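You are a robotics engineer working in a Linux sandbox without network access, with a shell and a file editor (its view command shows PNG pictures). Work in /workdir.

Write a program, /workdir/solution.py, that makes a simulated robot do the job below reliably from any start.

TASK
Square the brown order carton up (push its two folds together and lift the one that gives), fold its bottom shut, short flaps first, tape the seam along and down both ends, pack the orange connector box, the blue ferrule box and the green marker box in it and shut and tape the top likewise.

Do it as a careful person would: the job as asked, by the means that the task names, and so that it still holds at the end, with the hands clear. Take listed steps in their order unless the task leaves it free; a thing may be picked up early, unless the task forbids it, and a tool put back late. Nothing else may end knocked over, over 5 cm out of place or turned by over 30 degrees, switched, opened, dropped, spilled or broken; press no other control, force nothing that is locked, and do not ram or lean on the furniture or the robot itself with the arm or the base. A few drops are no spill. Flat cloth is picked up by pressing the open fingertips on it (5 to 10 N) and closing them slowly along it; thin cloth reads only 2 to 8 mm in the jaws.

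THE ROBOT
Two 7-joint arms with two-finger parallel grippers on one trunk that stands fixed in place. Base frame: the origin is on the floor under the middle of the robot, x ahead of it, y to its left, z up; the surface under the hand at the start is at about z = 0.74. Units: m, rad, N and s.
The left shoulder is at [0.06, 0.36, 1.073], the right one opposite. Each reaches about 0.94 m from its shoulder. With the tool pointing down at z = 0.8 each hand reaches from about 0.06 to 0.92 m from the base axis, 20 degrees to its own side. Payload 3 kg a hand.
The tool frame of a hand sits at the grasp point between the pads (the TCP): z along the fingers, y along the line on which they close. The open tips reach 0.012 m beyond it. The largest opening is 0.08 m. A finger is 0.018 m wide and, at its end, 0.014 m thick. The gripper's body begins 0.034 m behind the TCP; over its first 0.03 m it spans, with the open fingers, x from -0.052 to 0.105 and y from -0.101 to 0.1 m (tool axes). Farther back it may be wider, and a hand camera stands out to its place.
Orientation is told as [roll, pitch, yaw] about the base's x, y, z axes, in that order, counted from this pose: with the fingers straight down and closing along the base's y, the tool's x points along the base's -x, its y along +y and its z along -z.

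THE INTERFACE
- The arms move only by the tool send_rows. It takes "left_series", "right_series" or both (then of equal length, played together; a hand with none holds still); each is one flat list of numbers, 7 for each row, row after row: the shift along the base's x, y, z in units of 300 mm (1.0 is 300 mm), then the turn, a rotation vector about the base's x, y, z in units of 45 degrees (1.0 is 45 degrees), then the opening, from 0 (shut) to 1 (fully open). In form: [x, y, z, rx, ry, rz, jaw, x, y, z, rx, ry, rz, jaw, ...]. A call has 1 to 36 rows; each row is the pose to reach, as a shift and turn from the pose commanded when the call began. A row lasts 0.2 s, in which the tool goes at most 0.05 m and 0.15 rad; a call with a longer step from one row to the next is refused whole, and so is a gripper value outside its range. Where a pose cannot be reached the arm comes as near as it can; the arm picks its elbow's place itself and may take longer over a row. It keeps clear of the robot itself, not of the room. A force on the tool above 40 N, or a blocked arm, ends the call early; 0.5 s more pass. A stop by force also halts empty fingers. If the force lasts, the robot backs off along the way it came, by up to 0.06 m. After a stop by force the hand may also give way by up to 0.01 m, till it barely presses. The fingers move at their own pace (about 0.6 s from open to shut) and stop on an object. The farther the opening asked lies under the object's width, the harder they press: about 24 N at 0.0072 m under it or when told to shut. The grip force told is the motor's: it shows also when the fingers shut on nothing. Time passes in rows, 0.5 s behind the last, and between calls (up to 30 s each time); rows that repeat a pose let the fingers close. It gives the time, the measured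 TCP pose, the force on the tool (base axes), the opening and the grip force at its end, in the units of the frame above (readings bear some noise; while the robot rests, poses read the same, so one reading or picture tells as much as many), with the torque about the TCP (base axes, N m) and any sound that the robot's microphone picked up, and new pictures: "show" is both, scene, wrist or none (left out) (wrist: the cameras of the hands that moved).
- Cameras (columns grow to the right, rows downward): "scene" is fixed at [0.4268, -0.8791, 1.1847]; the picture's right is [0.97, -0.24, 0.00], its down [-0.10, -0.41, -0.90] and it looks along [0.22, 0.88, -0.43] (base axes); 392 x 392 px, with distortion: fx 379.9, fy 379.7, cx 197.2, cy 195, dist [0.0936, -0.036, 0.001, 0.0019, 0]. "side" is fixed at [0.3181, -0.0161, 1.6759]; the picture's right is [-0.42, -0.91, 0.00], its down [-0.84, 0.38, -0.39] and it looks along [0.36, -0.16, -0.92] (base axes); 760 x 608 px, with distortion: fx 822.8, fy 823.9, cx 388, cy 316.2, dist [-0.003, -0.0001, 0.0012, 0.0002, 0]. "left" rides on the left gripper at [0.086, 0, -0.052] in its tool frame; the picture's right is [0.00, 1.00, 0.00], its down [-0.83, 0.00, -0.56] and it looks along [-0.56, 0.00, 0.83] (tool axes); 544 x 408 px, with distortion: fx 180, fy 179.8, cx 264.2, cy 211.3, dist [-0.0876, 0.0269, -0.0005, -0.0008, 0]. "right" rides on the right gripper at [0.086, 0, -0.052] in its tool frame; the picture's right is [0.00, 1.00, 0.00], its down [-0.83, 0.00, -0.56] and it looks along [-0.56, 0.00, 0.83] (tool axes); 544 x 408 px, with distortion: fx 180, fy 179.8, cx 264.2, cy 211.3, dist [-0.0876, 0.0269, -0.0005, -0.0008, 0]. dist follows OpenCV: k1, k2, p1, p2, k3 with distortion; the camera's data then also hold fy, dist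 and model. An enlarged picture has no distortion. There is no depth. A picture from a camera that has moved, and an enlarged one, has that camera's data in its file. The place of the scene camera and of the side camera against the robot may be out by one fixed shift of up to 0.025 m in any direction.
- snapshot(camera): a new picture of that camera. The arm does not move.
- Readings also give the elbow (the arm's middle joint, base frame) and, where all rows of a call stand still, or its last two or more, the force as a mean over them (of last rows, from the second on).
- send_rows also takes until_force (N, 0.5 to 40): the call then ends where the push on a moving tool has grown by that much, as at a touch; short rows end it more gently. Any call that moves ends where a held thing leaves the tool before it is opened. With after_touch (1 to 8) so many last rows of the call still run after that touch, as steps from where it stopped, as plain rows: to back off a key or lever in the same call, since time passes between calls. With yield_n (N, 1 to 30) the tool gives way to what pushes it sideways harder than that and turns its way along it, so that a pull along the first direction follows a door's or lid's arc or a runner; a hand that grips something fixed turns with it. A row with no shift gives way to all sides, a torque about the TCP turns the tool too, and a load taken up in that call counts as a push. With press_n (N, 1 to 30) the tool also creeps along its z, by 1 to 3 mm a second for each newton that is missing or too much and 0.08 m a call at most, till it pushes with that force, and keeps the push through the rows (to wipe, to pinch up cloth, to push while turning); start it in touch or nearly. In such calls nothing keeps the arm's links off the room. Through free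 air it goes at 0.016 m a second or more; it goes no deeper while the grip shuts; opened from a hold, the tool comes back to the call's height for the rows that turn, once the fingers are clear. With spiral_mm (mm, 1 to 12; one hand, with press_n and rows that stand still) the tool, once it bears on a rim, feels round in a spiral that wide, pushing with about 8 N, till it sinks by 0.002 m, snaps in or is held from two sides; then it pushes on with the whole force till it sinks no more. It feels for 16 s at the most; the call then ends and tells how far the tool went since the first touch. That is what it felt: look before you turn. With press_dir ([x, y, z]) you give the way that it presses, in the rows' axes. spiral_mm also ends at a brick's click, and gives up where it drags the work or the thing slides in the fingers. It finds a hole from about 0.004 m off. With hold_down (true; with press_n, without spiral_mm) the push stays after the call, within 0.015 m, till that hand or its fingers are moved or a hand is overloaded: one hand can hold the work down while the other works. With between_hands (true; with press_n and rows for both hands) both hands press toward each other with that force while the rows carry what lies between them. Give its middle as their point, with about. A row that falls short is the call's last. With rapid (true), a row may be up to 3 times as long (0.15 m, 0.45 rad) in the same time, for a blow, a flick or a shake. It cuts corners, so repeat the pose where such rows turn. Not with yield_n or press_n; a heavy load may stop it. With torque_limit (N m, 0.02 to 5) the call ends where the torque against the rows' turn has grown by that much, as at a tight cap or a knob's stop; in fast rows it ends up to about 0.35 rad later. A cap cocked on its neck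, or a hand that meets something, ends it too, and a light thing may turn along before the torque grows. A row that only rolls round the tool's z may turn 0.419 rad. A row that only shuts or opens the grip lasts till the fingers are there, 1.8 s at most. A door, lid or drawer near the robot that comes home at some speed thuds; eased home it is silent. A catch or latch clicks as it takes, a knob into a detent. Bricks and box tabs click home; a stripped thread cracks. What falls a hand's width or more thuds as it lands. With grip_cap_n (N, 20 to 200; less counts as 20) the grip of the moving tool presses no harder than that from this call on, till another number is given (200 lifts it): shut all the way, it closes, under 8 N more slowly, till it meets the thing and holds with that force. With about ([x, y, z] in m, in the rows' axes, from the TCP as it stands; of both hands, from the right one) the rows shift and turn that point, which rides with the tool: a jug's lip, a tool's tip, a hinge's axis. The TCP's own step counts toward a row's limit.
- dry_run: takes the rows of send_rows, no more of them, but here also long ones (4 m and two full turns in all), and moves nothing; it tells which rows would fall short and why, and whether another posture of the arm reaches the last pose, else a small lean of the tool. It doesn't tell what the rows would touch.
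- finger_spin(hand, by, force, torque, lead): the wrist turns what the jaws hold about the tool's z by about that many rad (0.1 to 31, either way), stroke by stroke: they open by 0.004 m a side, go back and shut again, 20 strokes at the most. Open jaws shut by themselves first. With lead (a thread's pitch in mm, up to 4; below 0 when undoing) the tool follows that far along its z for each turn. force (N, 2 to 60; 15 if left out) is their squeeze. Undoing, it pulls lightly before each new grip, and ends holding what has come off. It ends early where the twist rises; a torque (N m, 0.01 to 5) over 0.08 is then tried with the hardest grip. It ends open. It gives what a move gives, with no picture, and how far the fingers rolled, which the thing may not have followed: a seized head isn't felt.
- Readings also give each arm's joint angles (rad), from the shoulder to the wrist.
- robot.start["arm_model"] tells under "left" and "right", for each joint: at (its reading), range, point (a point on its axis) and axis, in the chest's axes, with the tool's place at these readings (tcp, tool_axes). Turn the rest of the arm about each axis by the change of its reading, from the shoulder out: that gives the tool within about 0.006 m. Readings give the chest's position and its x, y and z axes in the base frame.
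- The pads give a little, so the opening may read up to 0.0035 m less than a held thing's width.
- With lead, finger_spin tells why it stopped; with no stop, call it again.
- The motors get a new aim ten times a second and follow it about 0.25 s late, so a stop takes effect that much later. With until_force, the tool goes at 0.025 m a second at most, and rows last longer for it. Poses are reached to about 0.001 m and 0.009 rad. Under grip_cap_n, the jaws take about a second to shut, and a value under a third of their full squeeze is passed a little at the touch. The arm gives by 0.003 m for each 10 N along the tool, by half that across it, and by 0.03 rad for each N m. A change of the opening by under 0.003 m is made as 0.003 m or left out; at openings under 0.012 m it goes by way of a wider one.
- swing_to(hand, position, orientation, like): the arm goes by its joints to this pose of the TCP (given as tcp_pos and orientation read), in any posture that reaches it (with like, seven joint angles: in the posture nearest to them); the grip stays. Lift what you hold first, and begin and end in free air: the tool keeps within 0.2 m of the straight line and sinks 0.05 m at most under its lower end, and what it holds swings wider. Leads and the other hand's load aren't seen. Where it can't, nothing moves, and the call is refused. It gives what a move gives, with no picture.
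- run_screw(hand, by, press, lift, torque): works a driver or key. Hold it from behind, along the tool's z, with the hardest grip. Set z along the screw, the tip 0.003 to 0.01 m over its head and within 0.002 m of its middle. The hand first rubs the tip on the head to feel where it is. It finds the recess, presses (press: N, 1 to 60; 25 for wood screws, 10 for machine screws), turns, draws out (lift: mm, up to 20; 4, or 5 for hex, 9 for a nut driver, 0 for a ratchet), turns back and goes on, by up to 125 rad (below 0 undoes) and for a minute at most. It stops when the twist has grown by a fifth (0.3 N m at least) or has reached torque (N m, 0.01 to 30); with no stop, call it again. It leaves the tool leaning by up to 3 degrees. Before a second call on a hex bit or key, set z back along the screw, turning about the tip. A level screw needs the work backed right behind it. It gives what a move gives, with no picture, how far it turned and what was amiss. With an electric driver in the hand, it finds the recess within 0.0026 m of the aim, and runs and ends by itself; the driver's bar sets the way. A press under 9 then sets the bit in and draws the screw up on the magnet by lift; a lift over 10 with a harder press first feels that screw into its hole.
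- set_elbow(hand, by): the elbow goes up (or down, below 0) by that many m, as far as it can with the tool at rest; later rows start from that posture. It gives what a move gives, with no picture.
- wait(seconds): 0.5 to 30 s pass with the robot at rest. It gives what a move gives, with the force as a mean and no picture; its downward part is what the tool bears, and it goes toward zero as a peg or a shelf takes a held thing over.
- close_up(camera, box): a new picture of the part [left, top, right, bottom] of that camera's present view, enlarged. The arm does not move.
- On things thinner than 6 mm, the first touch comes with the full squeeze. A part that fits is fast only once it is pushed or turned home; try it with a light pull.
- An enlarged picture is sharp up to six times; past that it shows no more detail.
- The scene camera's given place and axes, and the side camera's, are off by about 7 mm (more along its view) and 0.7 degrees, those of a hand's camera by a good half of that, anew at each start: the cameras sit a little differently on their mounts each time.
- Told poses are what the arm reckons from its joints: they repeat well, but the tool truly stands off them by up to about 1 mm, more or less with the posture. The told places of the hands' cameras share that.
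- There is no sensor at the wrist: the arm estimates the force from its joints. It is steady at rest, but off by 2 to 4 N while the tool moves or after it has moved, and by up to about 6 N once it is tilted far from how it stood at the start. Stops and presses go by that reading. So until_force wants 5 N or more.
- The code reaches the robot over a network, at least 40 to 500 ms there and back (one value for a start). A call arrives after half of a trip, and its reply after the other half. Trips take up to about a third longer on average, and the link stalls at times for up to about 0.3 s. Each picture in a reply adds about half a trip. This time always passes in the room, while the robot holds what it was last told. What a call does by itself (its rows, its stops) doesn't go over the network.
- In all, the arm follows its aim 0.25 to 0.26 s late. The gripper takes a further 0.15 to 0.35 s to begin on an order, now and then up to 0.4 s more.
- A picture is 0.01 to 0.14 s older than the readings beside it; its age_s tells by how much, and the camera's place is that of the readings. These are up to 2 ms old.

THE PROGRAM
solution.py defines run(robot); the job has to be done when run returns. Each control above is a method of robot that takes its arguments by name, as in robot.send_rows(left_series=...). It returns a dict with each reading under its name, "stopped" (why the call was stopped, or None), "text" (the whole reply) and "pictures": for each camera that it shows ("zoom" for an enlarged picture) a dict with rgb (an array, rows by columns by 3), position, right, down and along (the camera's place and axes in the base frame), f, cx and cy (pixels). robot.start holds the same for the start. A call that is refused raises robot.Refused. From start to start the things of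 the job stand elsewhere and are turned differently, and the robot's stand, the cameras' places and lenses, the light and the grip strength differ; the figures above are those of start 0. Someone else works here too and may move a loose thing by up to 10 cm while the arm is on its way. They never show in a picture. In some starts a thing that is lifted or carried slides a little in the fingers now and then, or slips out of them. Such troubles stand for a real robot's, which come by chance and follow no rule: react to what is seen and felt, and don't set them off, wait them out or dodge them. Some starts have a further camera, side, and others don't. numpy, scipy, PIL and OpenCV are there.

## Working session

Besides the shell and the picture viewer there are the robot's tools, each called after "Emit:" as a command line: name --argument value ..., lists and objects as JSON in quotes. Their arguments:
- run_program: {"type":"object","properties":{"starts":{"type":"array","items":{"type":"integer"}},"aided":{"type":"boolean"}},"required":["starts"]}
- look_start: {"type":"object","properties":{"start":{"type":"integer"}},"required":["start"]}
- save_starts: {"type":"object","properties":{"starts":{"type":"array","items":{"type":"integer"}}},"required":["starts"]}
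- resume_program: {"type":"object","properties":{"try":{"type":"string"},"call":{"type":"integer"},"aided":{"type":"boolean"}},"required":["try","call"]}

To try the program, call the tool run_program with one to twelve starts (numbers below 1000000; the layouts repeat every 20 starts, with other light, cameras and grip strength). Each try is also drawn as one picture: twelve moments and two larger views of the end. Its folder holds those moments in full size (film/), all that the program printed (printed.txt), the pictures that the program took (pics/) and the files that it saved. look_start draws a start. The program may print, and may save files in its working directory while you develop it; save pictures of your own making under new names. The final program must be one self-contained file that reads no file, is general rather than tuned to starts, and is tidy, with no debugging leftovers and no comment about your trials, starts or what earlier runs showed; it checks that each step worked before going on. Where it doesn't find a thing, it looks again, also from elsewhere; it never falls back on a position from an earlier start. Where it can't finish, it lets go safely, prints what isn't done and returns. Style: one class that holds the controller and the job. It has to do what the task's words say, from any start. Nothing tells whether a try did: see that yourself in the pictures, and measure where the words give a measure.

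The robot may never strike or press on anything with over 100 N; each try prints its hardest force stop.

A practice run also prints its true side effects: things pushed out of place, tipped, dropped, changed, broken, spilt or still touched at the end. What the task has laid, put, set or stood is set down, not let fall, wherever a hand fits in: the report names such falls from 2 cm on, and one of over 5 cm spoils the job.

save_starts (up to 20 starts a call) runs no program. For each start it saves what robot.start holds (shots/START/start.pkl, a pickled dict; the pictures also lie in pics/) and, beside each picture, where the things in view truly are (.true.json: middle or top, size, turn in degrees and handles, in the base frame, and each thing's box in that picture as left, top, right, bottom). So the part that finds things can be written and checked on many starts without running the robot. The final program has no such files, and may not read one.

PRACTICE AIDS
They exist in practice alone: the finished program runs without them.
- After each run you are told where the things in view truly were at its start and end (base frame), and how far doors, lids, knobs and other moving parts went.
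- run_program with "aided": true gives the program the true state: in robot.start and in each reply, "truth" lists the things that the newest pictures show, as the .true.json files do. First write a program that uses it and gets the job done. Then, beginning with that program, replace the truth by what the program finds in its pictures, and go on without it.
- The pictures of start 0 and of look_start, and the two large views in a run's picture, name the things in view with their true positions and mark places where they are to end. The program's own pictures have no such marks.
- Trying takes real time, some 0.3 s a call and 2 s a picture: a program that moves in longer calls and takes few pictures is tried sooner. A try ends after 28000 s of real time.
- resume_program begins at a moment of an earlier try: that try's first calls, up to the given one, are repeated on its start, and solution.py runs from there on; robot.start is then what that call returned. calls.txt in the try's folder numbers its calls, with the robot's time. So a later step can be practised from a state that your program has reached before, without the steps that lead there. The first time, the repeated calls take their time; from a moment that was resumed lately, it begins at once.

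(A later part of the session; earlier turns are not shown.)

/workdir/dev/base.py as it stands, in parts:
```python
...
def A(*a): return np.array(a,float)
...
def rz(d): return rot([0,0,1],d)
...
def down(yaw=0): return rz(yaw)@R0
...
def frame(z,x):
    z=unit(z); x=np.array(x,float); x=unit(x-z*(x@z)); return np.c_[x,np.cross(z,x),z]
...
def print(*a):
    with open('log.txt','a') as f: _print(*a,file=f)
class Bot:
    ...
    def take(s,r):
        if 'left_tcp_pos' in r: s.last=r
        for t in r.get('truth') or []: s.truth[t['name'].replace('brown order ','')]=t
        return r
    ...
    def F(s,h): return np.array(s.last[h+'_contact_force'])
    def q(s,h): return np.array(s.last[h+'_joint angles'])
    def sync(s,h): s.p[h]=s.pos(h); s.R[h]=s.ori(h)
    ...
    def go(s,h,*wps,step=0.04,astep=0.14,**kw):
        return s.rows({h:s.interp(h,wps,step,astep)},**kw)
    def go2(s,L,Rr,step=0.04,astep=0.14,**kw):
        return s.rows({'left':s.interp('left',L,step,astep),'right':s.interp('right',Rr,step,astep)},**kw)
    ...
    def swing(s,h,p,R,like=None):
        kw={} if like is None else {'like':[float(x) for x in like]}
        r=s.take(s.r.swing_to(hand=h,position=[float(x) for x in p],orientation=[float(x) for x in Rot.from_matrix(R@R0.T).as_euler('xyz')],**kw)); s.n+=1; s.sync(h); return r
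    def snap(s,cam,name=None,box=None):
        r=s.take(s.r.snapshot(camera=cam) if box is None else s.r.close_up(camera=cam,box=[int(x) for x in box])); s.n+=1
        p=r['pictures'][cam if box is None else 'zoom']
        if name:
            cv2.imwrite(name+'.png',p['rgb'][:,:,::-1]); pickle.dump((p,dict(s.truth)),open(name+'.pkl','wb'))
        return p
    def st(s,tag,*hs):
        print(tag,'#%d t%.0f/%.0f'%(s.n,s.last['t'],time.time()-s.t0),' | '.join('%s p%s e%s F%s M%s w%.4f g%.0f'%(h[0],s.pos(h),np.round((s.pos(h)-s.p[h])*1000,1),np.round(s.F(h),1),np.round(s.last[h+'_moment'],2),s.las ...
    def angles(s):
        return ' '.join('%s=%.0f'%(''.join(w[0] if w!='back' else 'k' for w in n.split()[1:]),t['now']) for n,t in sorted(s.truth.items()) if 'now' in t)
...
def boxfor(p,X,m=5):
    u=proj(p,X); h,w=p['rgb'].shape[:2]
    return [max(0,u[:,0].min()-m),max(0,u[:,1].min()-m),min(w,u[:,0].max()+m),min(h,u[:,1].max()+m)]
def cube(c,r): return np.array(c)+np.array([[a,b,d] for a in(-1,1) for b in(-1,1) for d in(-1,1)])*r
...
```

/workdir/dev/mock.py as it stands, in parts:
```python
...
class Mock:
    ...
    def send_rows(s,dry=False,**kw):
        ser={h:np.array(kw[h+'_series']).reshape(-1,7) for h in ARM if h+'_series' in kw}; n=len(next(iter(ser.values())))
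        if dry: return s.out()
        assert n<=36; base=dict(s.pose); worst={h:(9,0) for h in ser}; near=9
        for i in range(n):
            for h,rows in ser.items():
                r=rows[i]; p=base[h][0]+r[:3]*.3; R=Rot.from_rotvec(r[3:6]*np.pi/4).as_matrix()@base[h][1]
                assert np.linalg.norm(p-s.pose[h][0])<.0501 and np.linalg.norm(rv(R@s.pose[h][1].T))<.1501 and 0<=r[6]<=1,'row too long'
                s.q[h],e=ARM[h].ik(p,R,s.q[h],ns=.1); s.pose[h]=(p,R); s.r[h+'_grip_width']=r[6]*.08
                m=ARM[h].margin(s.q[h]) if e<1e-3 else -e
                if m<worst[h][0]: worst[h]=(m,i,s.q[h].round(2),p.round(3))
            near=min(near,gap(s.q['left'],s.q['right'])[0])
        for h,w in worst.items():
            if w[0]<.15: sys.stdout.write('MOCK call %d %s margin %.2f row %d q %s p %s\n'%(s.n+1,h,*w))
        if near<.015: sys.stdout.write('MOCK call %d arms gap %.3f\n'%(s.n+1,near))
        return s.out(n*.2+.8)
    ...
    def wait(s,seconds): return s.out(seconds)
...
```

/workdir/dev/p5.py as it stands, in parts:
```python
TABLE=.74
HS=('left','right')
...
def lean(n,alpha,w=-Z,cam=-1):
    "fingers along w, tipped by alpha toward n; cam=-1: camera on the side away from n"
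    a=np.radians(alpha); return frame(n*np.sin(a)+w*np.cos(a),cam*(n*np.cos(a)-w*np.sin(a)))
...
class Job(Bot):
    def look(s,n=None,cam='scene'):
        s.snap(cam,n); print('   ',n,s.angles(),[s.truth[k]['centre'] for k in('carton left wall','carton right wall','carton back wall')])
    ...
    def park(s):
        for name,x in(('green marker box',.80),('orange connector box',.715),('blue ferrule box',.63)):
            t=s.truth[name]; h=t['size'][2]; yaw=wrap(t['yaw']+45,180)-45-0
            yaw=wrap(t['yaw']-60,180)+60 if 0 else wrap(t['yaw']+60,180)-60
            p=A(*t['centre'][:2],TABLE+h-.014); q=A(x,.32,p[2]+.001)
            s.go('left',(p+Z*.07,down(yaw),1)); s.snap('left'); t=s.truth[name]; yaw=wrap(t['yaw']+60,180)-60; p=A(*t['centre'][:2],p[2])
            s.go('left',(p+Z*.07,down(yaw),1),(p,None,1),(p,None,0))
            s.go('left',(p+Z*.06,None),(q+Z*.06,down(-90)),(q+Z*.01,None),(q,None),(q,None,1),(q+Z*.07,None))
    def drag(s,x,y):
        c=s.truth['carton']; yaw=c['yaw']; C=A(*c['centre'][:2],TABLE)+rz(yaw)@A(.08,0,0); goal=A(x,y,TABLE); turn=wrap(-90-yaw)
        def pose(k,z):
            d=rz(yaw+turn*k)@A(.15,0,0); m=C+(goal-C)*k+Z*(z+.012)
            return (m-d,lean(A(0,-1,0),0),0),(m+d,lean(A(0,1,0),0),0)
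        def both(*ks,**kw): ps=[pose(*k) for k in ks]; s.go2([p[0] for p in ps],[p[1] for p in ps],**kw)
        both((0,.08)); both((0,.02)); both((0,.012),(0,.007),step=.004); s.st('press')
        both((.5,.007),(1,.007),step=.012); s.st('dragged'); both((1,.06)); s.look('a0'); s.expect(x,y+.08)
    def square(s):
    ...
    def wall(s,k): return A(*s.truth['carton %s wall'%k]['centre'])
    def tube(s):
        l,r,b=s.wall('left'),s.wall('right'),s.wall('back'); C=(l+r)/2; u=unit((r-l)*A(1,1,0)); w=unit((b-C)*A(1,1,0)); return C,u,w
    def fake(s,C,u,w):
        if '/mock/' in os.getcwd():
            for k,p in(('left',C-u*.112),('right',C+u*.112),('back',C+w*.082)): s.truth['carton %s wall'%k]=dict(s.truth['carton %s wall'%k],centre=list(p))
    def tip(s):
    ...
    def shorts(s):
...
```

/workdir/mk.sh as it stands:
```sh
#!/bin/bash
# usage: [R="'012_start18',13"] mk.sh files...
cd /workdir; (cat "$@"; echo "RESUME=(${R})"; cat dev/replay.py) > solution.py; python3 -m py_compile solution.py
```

View /workdir/v.png

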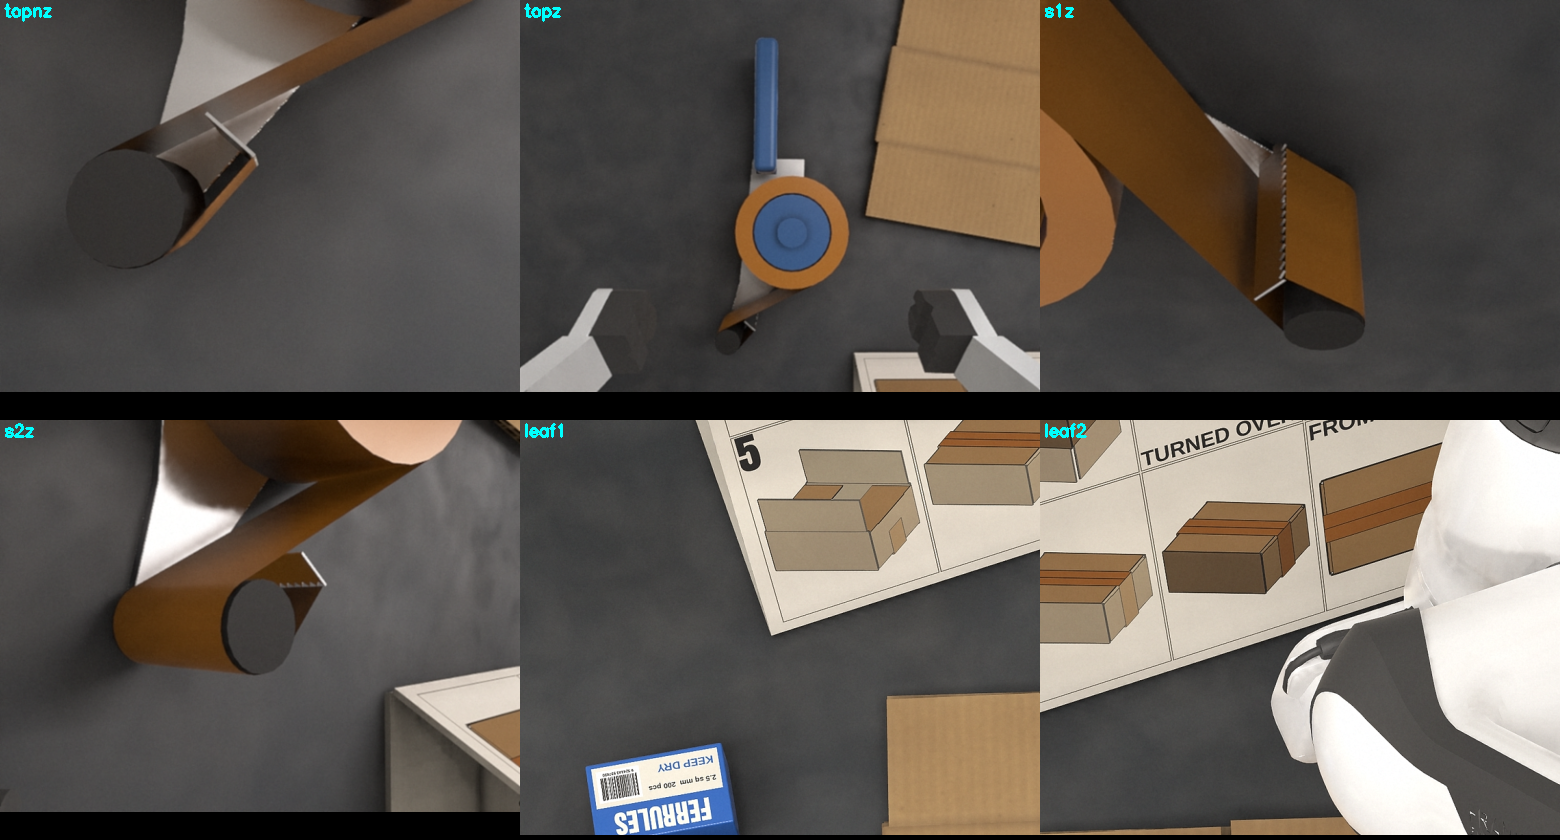

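```bash
cd /workdir; python3 - <<'E'
s=open('dev/p5.py').read()
a=s.split("def run(robot):")[0]
b='''    def free(s):
        for h in HS: s.sync(h)
    def turn(s):
        s.free(); C,u,w=s.tube(); yaw=np.degrees(np.arctan2(u[1],u[0])); P=C-w*.082; P[2]=TABLE+.261-.018
        s.go2([(A(.47,.3,1.1),None)],[(A(.45,-.3,1.1),down(0))]); s.swing('left',A(.45,.2,1.1),down(45),like=[0,0,0,2.3,0,.9,.8]); print(s.q('left'))
        s.go('left',(P+Z*.06,down(yaw+180),.6),(P,None),(P,None,0)); s.st('pinch')
        G=A(.5,.07,C[2]); turn=-180-yaw
        s.go('left',(P+Z*.003,None),*[(C+(G-C)*k+rz(turn*k)@(P-C)+Z*.003,down(yaw+180+turn*k)) for k in(.25,.5,.75,1)],astep=.1)
        s.go('left',(s.p['left']-Z*.003,None),(None,None,.6),(s.p['left']+Z*.06,None),(A(.5,.25,1.06),None)); s.look('c1','side'); s.fake(G,A(-1,0,0),A(0,-1,0))
    def longs(s,top=.181):
        C,u,w=s.tube(); C[2]=TABLE+top; w=np.cross(Z,u); w*=-np.sign(w[1])
        def P(n,a,r,off=.0135):
            a=np.radians(a); R=lean(n,40)
            return (C-n*.082+n*(r*np.sin(a)-off*np.cos(a))+Z*(r*np.cos(a)+off*np.sin(a))-R[:,2]*.003,R,1)
        def both(*ks,**kw): s.go2([P(w,*k) for k in ks],[P(-w,*k) for k in ks],**kw)
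        both((-40,.11),(-20,.06)); both((0,.06),(20,.06),(40,.058),(60,.056),(75,.055),(90,.055),step=.01); s.st('long'); s.look('f0','side')
        both((60,.056),(30,.06),(0,.12),step=.02); s.look('f1','side')
    def G(s,g,a,z):
        t=np.radians(g); m=s.m; nose=m*np.cos(t)+Z*np.sin(t); y=m*np.sin(t)-Z*np.cos(t); Rg=np.c_[nose,y,np.cross(nose,y)]
        return (s.T+m*a+Z*z+Rg@(GRIP-ROLLER),Rg@TG)
    def see(s,n):
        s.st(n); p=s.r.start['pictures']
        s.snap('scene',n,boxfor(p['scene'],cube(s.T,A(.17,.08,.12)))); print('   ',s.angles(),s.wall('back'),[k for k in s.truth if 'tape' in k])
    def fetch(s):
        g=s.truth['blue tape gun']; pg=A(*g['centre']); Rg=rz(g['yaw'])
        s.go('right',(A(.5,-.3,1.05),Rg@TG,.6),(pg+Rg@GRIP+Z*.08,Rg@TG),(pg+Rg@GRIP,Rg@TG),(None,None,0)); s.st('gun','right')
        s.go('right',(s.p['right']+Z*.12,None),step=.025)
    def tape(s):
        C,u,w=s.tube(); s.T=A(C[0],C[1],TABLE+.183); s.m=m=u*-np.sign(u[0]); R=lean(-m,25,cam=1)
        def L(a,z,j): return (s.T+m*a+Z*(z+.014),R,j)
        s.go('left',L(.08,.09,1),L(.08,.045,1)); s.go('left',L(.08,.02,.85),L(.08,.005,.7),L(.08,-.003,.6),step=.006); s.see('h0')
        s.fetch()
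        p,R2=s.G(-80,-.16,.03)
        s.go('right',(A(.58,-.3,1.08),None),(p+A(0,-.2,0),R2),(p,R2),s.G(-80,-.15,-.06),step=.03,astep=.1); s.see('h1')
        for i,a in enumerate((-.128,-.123,-.118)): s.go('right',s.G(-80,a,-.06),step=.004); s.see('i%d'%i)
        s.go('right',s.G(-80,-.118,-.03),step=.005); s.see('j0')
        s.go('right',s.G(-80,-.119,-.005),s.G(-80,-.116,.004),s.G(-80,-.108,.009),s.G(-80,-.09,.0105),step=.004); s.see('j1')
        s.go('right',s.G(-80,-.03,.0105),step=.008); s.see('j2'); s.snap('side','j2s',boxfor(s.r.start['pictures']['side'],cube(s.T,A(.17,.08,.02))))
GRIP=A(-.044,-.017,-.002); ROLLER=A(.14,-.05,0); TG=frame([0,0,-1],[-1,0,0])
def run(robot):
    b=Job(robot)
    b.park(); b.drag(.47,0); b.square(); b.tip(); b.shorts(); b.turn(); b.longs(); b.tape()
'''
open('dev/p6.py','w').write(a+b)
E
R="'028_start12',62" ./mk.sh dev/base.py dev/p6.py; python dev/mock.py 12
```

```text
MOCK call 65 left margin 0.05 row 6 q [-0.44 -0.48  1.1   2.36  0.49  1.07  2.03] p [0.408 0.05  1.043]
MOCK call 66 left margin 0.08 row 0 q [-0.59 -0.45  1.29  2.43  0.55  0.93  2.  ] p [0.408 0.05  0.986]
MOCK call 74 arms gap -0.001
mock 12: calls 94, t 180 
```

```bash
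cd /workdir; python3 - <<'E'
s=open('dev/p6.py').read()
s=s.replace("yaw=np.degrees(np.arctan2(u[1],u[0])); P=C-w*.082; P[2]=TABLE+.261-.018\n        s.go2([(A(.47,.3,1.1),None)]","yaw=np.degrees(np.arctan2(u[1],u[0])); P=C+w*.082; P[2]=TABLE+.261-.018\n        s.go2([(A(.47,.3,1.1),None)]")
s=s.replace("s.swing('left',A(.45,.2,1.1),down(45),like=[0,0,0,2.3,0,.9,.8])","s.swing('left',A(.5,.2,1.1),down(-45),like=[0,0,0,2.3,0,.9,-.8])")
s=s.replace("s.go('left',(P+Z*.06,down(yaw+180),.6),(P,None),(P,None,0)); s.st('pinch')\n        G=A(.5,.07,C[2]); turn=-180-yaw\n        s.go('left',(P+Z*.003,None),*[(C+(G-C)*k+rz(turn*k)@(P-C)+Z*.003,down(yaw+180+turn*k)) for k in(.25,.5,.75,1)],astep=.1)\n","s.go('left',(P+Z*.06,down(yaw),.6),(P,None),(P,None,0)); s.st('pinch')\n        G=A(.5,.07,C[2]); turn=-yaw\n        s.go('left',(P+Z*.003,None),*[(C+(G-C)*k+rz(turn*k)@(P-C)+Z*.003,down(yaw+turn*k)) for k in(.25,.5,.75,1)],astep=.1)\n")
s=s.replace("s.fake(G,A(-1,0,0),A(0,-1,0))","s.fake(G,A(1,0,0),A(0,1,0))")
open('dev/p6.py','w').write(s)
E
sed -i "s/near=min(near,gap(s.q\['left'\],s.q\['right'\])\[0\])/g=gap(s.q['left'],s.q['right'])\n            if g[0]<near: near=g[0]; who=g[1:]/; s/arms gap %.3f\\\\n'%(s.n+1,near)/arms gap %.3f %s\\\\n'%(s.n+1,near,who)/" dev/mock.py
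R="'028_start12',62" ./mk.sh dev/base.py dev/p6.py; python dev/mock.py 12
```

```text
MOCK call 74 arms gap -0.001 ('body', 'body')
mock 12: calls 94, t 178 
```

```bash
cd /workdir; sed -i "s/        s.go('left',L(.08,.09,1),L(.08,.045,1));/        s.go('right',(A(.5,-.3,1.05),down(0))); s.go('left',L(.08,.09,1),L(.08,.045,1));/" dev/p6.py; R="'028_start12',62" ./mk.sh dev/base.py dev/p6.py; python dev/mock.py 12
```

```text
mock 12: calls 95, t 180 
```

Emit:
resume_program --try "028_start12" --call 62 --aided true

```text
start 12: the program ran to its end; ended at 137 s after 9 calls; force stops 1, the hardest at 53 N; side effects: oc carton back bottom is still touched; oc carton front bottom is still touched; picture: runs/029_start12/film.png
truly, at the start (base frame, m): brown order carton middle [0.53, -0.122, 0.742], turned -87.0 degrees; orange connector box middle [0.429, 0.093, 0.76], turned -53.0 degrees; brown order carton inside top [0.485, -0.124, 0.823], turned -87.0 degrees; blue ferrule box middle [0.574, 0.065, 0.758], turned -179.0 degrees; green marker box middle [0.735, 0.05, 0.756], turned -55.0 degrees; brown order carton back wall middle [0.537, -0.282, 0.751], turned to 178.0 degrees (shut 90.0, open 0.0); brown order carton right wall middle [0.538, -0.312, 0.745], turned to 2.0 degrees (shut 90.0, open 0.0); brown order carton back bottom flap middle [0.446, -0.286, 0.751], turned to 0.0 degrees (shut 90.0, open 0.0); brown order carton right bottom flap middle [0.451, -0.316, 0.745], turned to -0.0 degrees (shut 90.0, open 0.0); brown order carton back top flap middle [0.628, -0.278, 0.751], turned to 0.0 degrees (shut 90.0, open 0.0); blue tape gun middle [0.562, -0.501, 0.769], turned 18.0 degrees; brown order carton front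 bottom flap middle [0.439, -0.126, 0.742], turned to 0.0 degrees (shut 90.0, open 0.0); brown order carton left wall middle [0.528, -0.092, 0.748], turned to 2.0 degrees (shut 90.0, open 0.0); brown order carton front top flap middle [0.621, -0.118, 0.742], turned to 0.0 degrees (shut 90.0, open 0.0); brown order carton left bottom flap middle [0.441, -0.096, 0.748], turned to 0.0 degrees (shut 90.0, open 0.0); brown order carton left top flap middle [0.616, -0.088, 0.748], turned to 0.0 degrees (shut 90.0, open 0.0)
truly, at the end (base frame, m): brown order carton middle [0.502, -0.011, 0.871], turned 0.0 degrees; orange connector box middle [0.718, 0.32, 0.76], turned -90.0 degrees; brown order carton inside top [0.502, 0.071, 0.916], turned 0.0 degrees; blue ferrule box middle [0.63, 0.321, 0.758], turned 90.0 degrees; green marker box middle [0.801, 0.321, 0.756], turned -90.0 degrees; brown order carton back bottom flap middle [0.502, 0.146, 0.962], turned to 9.6 degrees (shut 90.0, open 0.0); brown order carton front bottom flap middle [0.502, -0.004, 0.962], turned to 9.6 degrees (shut 90.0, open 0.0); brown order carton back wall middle [0.502, 0.153, 0.871], turned to 90.1 degrees (shut 90.0, open 0.0); brown order carton right bottom flap middle [0.575, 0.071, 0.929], turned to 74.8 degrees (shut 90.0, open 0.0); brown order carton left bottom flap middle [0.429, 0.071, 0.929], turned to 74.8 degrees (shut 90.0, open 0.0); brown order carton right wall middle [0.614, 0.071, 0.871], turned to 89.9 degrees (shut 90.0, open 0.0); brown order carton left wall middle [0.39, 0.071, 0.871], turned to 89.9 degrees (shut 90.0, open 0.0); brown order carton back top flap middle [0.502, 0.152, 0.78], turned to 0.8 degrees (shut 90.0, open 0.0); brown order carton front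 top flap middle [0.502, -0.011, 0.78], turned to 0.7 degrees (shut 90.0, open 0.0); brown order carton right top flap middle [0.614, 0.071, 0.784], turned to 0.0 degrees (shut 90.0, open 0.0); brown order carton left top flap middle [0.39, 0.071, 0.784], turned to 0.0 degrees (shut 90.0, open 0.0)
truly, parts that move: brown order carton back wall turns from 90 (shut) to 0 (open) degrees: 178 at the start, 90.1 to 178 on the way, 90.1 at the end; brown order carton right wall turns from 90 (shut) to 0 (open) degrees: 2 at the start, 2 to 89.9 on the way, 89.9 at the end; brown order carton back bottom flap turns from 90 (shut) to 0 (open) degrees: 0 at the start, -1.5 to 9.6 on the way, 9.6 at the end; brown order carton right bottom flap turns from 90 (shut) to 0 (open) degrees: -0 at the start, -0 to 141.3 on the way, 74.8 at the end; brown order carton back top flap turns from 90 (shut) to 0 (open) degrees: 0 at the start, -0.8 to 1.1 on the way, 0.8 at the end; brown order carton front bottom flap turns from 90 (shut) to 0 (open) degrees: 0 at the start, -1.5 to 9.6 on the way, 9.6 at the end; brown order carton left wall turns from 90 (shut) to 0 (open) degrees: 2 at the start, 2 to 89.9 on the way, 89.9 at the end; brown order carton front top flap turns from 90 (shut) to 0 (open) degrees: 0 at the start, 0 to 1.4 on the way, 0.7 at the end
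```

```bash
cd /workdir; ./lgs; ./vw 4 392 314 'c1.png' 'f?.png' 'h?.png' 'i2.png' 'j*.png' abort.png
```

```text
/workdir/runs/029_start12
======== live from here 62
    e0 kbf=-1 ktf=1  fbf=-1 lbf=75 lw=88 rbf=85  [[0.478, 0.166, 0.871], [0.501, -0.056, 0.871], [0.571, 0.06, 0.871]]
[ 0.108 -0.269  0.223  2.283  0.068  1.119 -0.49 ]
pinch #65 t124/18 l p[0.5715 0.06   0.9834] e[ 0.2 -0.   0.4] F[ 0.1 -0.5  0.8] w0.0032 g36 | r p[ 0.45   -0.2996  1.1002] e[0.  0.4 0.2] F[1.4 0.7 1.6]  
    c1 ktf=1  fbf=-1 lbf=74 lw=88 rbf=83  [[0.388, 0.07, 0.871], [0.612, 0.071, 0.871], [0.503, 0.152, 0.871]]
  stop: stopped in row 9 (left hand): the force on the tool passed its limit at 53 N (the readings
ABORT #70 t136/46 l p[0.5048 0.1588 0.9853]  F[1.5 3.  0.5]  | r p[ 0.5078 -0.0171  0.9859]  F[ 1.9 -5.2  0.7]  
Traceback th(*ks,**kw): s.go2([P(w,*k) for k in ks],[P(-w,*k) for k in ks],**kw)
                        ~~~~~^^^^^^^^^^^^^^^^^^^^^^^^^^^^^^^^^^^^^^^^^^^^^^^^^^^
  File "solution.py", line 73, in go2
    return s.rows({'left':s.interp('left',L,step,astep),'right':s.interp('right',Rr,step,astep)},**kw)
           ~~~~~~^^^^^^^^^^^^^^^^^^^^^^^^^^^^^^^^^^^^^^^^^^^^^^^^^^^^^^^^^^^^^^^^^^^^^^^^^^^^^^^^^^^^^
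  File "solution.py", line 66, in rows
    if 'as was asked' not in r['stopped'] and s.strict: s.st('ABORT'); s.snap('scene','abort'); raise RuntimeError('stop')
                                                                                                ^^^^^^^^^^^^^^^^^^^^^^^^^^
RuntimeError: stop
```

View /workdir/v.png

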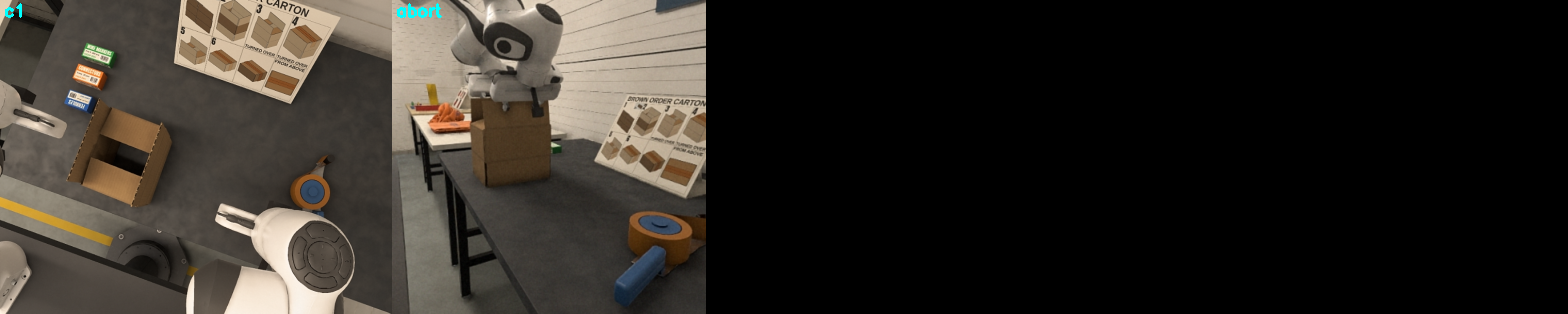

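```bash
cd /workdir; python3 - <<'E'
s=open('dev/p6.py').read()
s=s.replace("    def free(s):",'''    def over(s):
        s.free(); C,u,w=s.tube(); C[2]=TABLE+.177
        def P(n,a,r,beta=12,off=.010):
            a=np.radians(a); b=np.radians(beta); z=n*np.sin(b)-Z*np.cos(b); R=frame(z,A(-1,0,0)-u*(u@A(-1,0,0))); y=R[:,1]*np.sign(R[:,1]@n)
            tip=C-n*.112+n*(r*np.sin(a)-off*np.cos(a))+Z*(r*np.cos(a)+off*np.sin(a))
            return (tip-y*.047-z*.004,R,1)
        def both(*ks,**kw): s.go2([P(u,*k) for k in ks],[P(-u,*k) for k in ks],**kw)
        def see(n): s.st(n); s.look(n,'side')
        both((40,.07),(70,.045),(100,.04),(130,.04),step=.015); see('o130'); s.take(s.r.wait(seconds=15)); s.n+=1
        both((100,.04),(70,.04),(40,.05),step=.015); see('r')
        both((70,.045),(100,.04),(130,.04,6),(150,.037,3),step=.012); see('o150')
        for a in(160,168,175):
            both((a,.035,0),step=.003); see('o%d'%a)
            if max(abs(s.F(h)[1]) for h in HS)>18: break
        both((140,.035,3),(100,.04,8),(70,.04),(30,.05),(0,.11),step=.012); see('r2')
    def free(s):''')
s=s.replace("b.shorts(); b.turn()","b.shorts(); b.over(); b.turn()")
open('dev/p6.py','w').write(s)
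E
R="'028_start12',62" ./mk.sh dev/base.py dev/p6.py; python dev/mock.py 12
```

```text
mock 12: calls 110, t 212 
```

Emit:
resume_program --try "028_start12" --call 62 --aided true

```text
start 12: the program ran to its end; ended at 198 s after 35 calls; force stops 0; side effects: oc carton back bottom is still touched; oc carton front bottom is still touched; picture: runs/030_start12/film.png
truly, at the start (base frame, m): brown order carton middle [0.53, -0.122, 0.742], turned -87.0 degrees; orange connector box middle [0.429, 0.093, 0.76], turned -53.0 degrees; brown order carton inside top [0.485, -0.124, 0.823], turned -87.0 degrees; blue ferrule box middle [0.574, 0.065, 0.758], turned -179.0 degrees; green marker box middle [0.735, 0.05, 0.756], turned -55.0 degrees; brown order carton back wall middle [0.537, -0.282, 0.751], turned to 178.0 degrees (shut 90.0, open 0.0); brown order carton right wall middle [0.538, -0.312, 0.745], turned to 2.0 degrees (shut 90.0, open 0.0); brown order carton back bottom flap middle [0.446, -0.286, 0.751], turned to 0.0 degrees (shut 90.0, open 0.0); brown order carton right bottom flap middle [0.451, -0.316, 0.745], turned to -0.0 degrees (shut 90.0, open 0.0); brown order carton back top flap middle [0.628, -0.278, 0.751], turned to 0.0 degrees (shut 90.0, open 0.0); blue tape gun middle [0.562, -0.501, 0.769], turned 18.0 degrees; brown order carton front bottom flap middle [0.439, -0.126, 0.742], turned to 0.0 degrees (shut 90.0, open 0.0); brown order carton left wall middle [0.528, -0.092, 0.748], turned to 2.0 degrees (shut 90.0, open 0.0); brown order carton front top flap middle [0.621, -0.118, 0.742], turned to 0.0 degrees (shut 90.0, open 0.0); brown order carton left bottom flap middle [0.441, -0.096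, 0.748], turned to 0.0 degrees (shut 90.0, open 0.0); brown order carton left top flap middle [0.616, -0.088, 0.748], turned to 0.0 degrees (shut 90.0, open 0.0)
truly, at the end (base frame, m): brown order carton middle [0.497, -0.011, 0.871], turned 0.0 degrees; orange connector box middle [0.718, 0.32, 0.76], turned -90.0 degrees; brown order carton inside top [0.497, 0.07, 0.916], turned 0.0 degrees; blue ferrule box middle [0.63, 0.321, 0.758], turned 90.0 degrees; green marker box middle [0.801, 0.321, 0.756], turned -90.0 degrees; brown order carton left bottom flap middle [0.428, 0.069, 0.911], turned to 100.3 degrees (shut 90.0, open 0.0); brown order carton left wall middle [0.388, 0.07, 0.871], turned to 87.5 degrees (shut 90.0, open 0.0); brown order carton front bottom flap middle [0.497, 0.029, 0.923], turned to 88.1 degrees (shut 90.0, open 0.0); brown order carton back bottom flap middle [0.503, 0.112, 0.923], turned to 88.2 degrees (shut 90.0, open 0.0); brown order carton back wall middle [0.503, 0.152, 0.871], turned to 92.5 degrees (shut 90.0, open 0.0); brown order carton right bottom flap middle [0.572, 0.072, 0.911], turned to 100.9 degrees (shut 90.0, open 0.0); brown order carton left top flap middle [0.388, 0.07, 0.784], turned to -0.0 degrees (shut 90.0, open 0.0); brown order carton front top flap middle [0.497, -0.01, 0.78], turned to 1.2 degrees (shut 90.0, open 0.0); brown order carton right wall middle [0.612, 0.071, 0.871], turned to 87.5 degrees (shut 90.0, open 0.0); brown order carton back top flap middle [0.503, 0.152, 0.78], turned to 0.5 degrees (shut 90.0, open 0.0); brown order carton right top flap middle [0.611, 0.071, 0.784], turned to 1.1 degrees (shut 90.0, open 0.0)
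truly, parts that move: brown order carton back wall turns from 90 (shut) to 0 (open) degrees: 178 at the start, 92.4 to 178 on the way, 92.5 at the end; brown order carton right wall turns from 90 (shut) to 0 (open) degrees: 2 at the start, 2 to 87.6 on the way, 87.5 at the end; brown order carton back bottom flap turns from 90 (shut) to 0 (open) degrees: 0 at the start, -1.4 to 90.5 on the way, 88.2 at the end; brown order carton right bottom flap turns from 90 (shut) to 0 (open) degrees: -0 at the start, -0 to 172 on the way, 100.9 at the end; brown order carton back top flap turns from 90 (shut) to 0 (open) degrees: 0 at the start, 0 to 1.1 on the way, 0.5 at the end; brown order carton front bottom flap turns from 90 (shut) to 0 (open) degrees: 0 at the start, -1.2 to 90.4 on the way, 88.1 at the end; brown order carton left wall turns from 90 (shut) to 0 (open) degrees: 2 at the start, 2 to 87.6 on the way, 87.5 at the end; brown order carton front top flap turns from 90 (shut) to 0 (open) degrees: 0 at the start, 0 to 1.3 on the way, 1.2 at the end
```

```bash
cd /workdir; ./lgs; ./vw 4 392 314 'c1.png' 'f?.png' 'h?.png' 'i2.png' 'j*.png' abort.png
```

```text
/workdir/runs/030_start12
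======== live from here 62
    e0 kbf=-1 ktf=1  fbf=-1 lbf=75 lw=88 rbf=85  [[0.478, 0.166, 0.871], [0.501, -0.056, 0.871], [0.571, 0.06, 0.871]]
o130 #63 t117/6 l p[0.477  0.1761 0.8933] e[0.  0.  0.2] F[-2.4 -2.8  4.4]  | r p[ 0.5023 -0.0653  0.8949] e[0.3 0.8 1.8] F[3.8 3.3 3.5]  
    o130 kbf=-1 ktf=1  fbf=-1 lbf=134 lw=88 rbf=133  [[0.478, 0.167, 0.871], [0.501, -0.056, 0.871], [0.571, 0.061, 0.871]]
r #66 t135/37 l p[0.4755 0.1891 0.9555] e[-0.2  0.5 -0.4] F[ 0.8 -1.5 -1.9]  | r p[ 0.5033 -0.0783  0.9563] e[-0.   0.3  0.4] F[ 0.6  0.7 -1.2]  
    r kbf=-1 ktf=1  fbf=-1 lbf=78 lw=87 rbf=81  [[0.477, 0.166, 0.871], [0.501, -0.056, 0.871], [0.571, 0.06, 0.871]]
o150 #68 t137/43 l p[0.4761 0.1857 0.8918] e[ 0.2 -0.6  0.3] F[-0.5 -2.4  4. ]  | r p[ 0.5031 -0.0752  0.8932] e[-0.   1.1  1.7] F[0.7 3.1 3. ]  
    o150 kbf=-1 ktf=1  fbf=-1 lbf=152 lw=88 rbf=151  [[0.477, 0.166, 0.871], [0.501, -0.056, 0.871], [0.57, 0.06, 0.871]]
o160 #70 t138/48 l p[0.4748 0.1907 0.8915] e[-0.5 -1.2 -0. ] F[-1.2 -3.9 -0.1]  | r p[ 0.5037 -0.0803  0.8924] e[0.  1.6 0.9] F[1.5 4.4 0.9]  
    o160 kbf=-1 ktf=1  fbf=-1 lbf=160 lw=88 rbf=161  [[0.476, 0.167, 0.871], [0.501, -0.056, 0.871], [0.57, 0.062, 0.871]]
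o168 #72 t140/53 l p[0.4748 0.1954 0.8887] e[-0.1 -0.8 -0.1] F[-1.4 -3.6  2.1]  | r p[ 0.504  -0.0847  0.8906] e[-0.1  1.5  1.8] F[-1.   3.6  1.9]  
    o168 kbf=-1 ktf=1  fbf=-1 lbf=167 lw=88 rbf=168  [[0.475, 0.167, 0.871], [0.501, -0.056, 0.871], [0.57, 0.062, 0.871]]
o175 #74 t141/58 l p[0.4744 0.1989 0.8868] e[-0.1 -1.3 -0.2] F[ 1.  -6.5 -0.7]  | r p[ 0.5046 -0.0879  0.8887] e[0.1 2.3 1.7] F[0.7 4.4 1.7]  
    o175 kbf=-1 ktf=1  fbf=-1 lbf=172 lw=88 rbf=172  [[0.475, 0.167, 0.871], [0.501, -0.056, 0.871], [0.57, 0.062, 0.871]]
r2 #76 t145/67 l p[0.4722 0.2232 1.021 ] e[ 0.1  0.3 -0.1] F[-0.2 -1.  -2.8]  | r p[ 0.5073 -0.1127  1.0214] e[0.4 0.2 0.3] F[ 0.9 -0.3 -0.2]  
    r2 kbf=-1 ktf=1  fbf=-1 lbf=113 lw=87 rbf=113  [[0.475, 0.166, 0.871], [0.501, -0.057, 0.871], [0.57, 0.06, 0.871]]
[ 0.119 -0.267  0.213  2.281  0.063  1.124 -0.489]
pinch #80 t153/80 l p[0.5695 0.0598 0.9831] e[-0.3 -0.2  0.1] F[0.4 1.3 0.3] w0.0032 g36 | r p[ 0.4498 -0.2998  1.0999] e[-0.2  0.2 -0.1] F[ 0.6 -1.7  0. ]  
    c1 ktf=1  fbf=-1 ftf=1 lbf=105 lw=88 rbf=105  [[0.389, 0.071, 0.871], [0.613, 0.071, 0.871], [0.504, 0.153, 0.871]]
long #85 t167/112 l p[0.5018 0.1004 0.9388] e[0.8 0.5 2. ] F[2.2 1.2 6.2]  | r p[0.5014 0.0411 0.9387] e[ 0.4 -1.   1.9] F[ 2.1 -2.   7.3]  
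    f0 kbf=90 ktf=1  fbf=90 lbf=105 lw=88 rbf=104  [[0.389, 0.072, 0.871], [0.613, 0.072, 0.871], [0.504, 0.154, 0.871]]
    f1 kbf=45 ktf=1  fbf=45 lbf=102 lw=88 rbf=102  [[0.389, 0.072, 0.871], [0.612, 0.072, 0.871], [0.504, 0.153, 0.871]]
h0 #91 t179/139 l p[0.4204 0.0709 0.9382] e[-0.1 -1.1  4.2] F[-2.3  0.8 10. ] w0.0468 g0 | r p[ 0.4996 -0.3001  1.0498] e[-0.4 -0.1 -0.2] F[0.1 1.3 0. ]  
    kbf=90  fbf=90 ftf=1 lbf=100 lw=88 rbf=101  [0.503 0.152 0.871] ['blue tape gun']
gun #93 t184/152 r p[ 0.5249 -0.5303  0.7672] e[-0.5  0.5  0.2] F[3.4 0.2 1. ] w0.0219 g36 
  stop: stopped in row 10 (right hand): the held thing left the tool; the commanded pose is now th
ABORT #96 t197/199 l p[0.4205 0.0707 0.9404] e[ 0.  -1.3  6.4] F[-1.6 -0.2  4.9] w0.0474 g0 | r p[0.7147 0.0744 1.0391]  F[0.7 0.9 3. ] w0.0000 g26 ['heard: thud']
Traceback lution.py", line 251, in tape
    s.go('right',(A(.58,-.3,1.08),None),(p+A(0,-.2,0),R2),(p,R2),s.G(-80,-.15,-.06),step=.03,astep=.1); s.see('h1')
    ~~~~^^^^^^^^^^^^^^^^^^^^^^^^^^^^^^^^^^^^^^^^^^^^^^^^^^^^^^^^^^^^^^^^^^^^^^^^^^^^^^^^^^^^^^^^^^^^^^
  File "solution.py", line 71, in go
    return s.rows({h:s.interp(h,wps,step,astep)},**kw)
           ~~~~~~^^^^^^^^^^^^^^^^^^^^^^^^^^^^^^^^^^^^^
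  File "solution.py", line 66, in rows
    if 'as was asked' not in r['stopped'] and s.strict: s.st('ABORT'); s.snap('scene','abort'); raise RuntimeError('stop')
                                                                                                ^^^^^^^^^^^^^^^^^^^^^^^^^^
RuntimeError: stop
```

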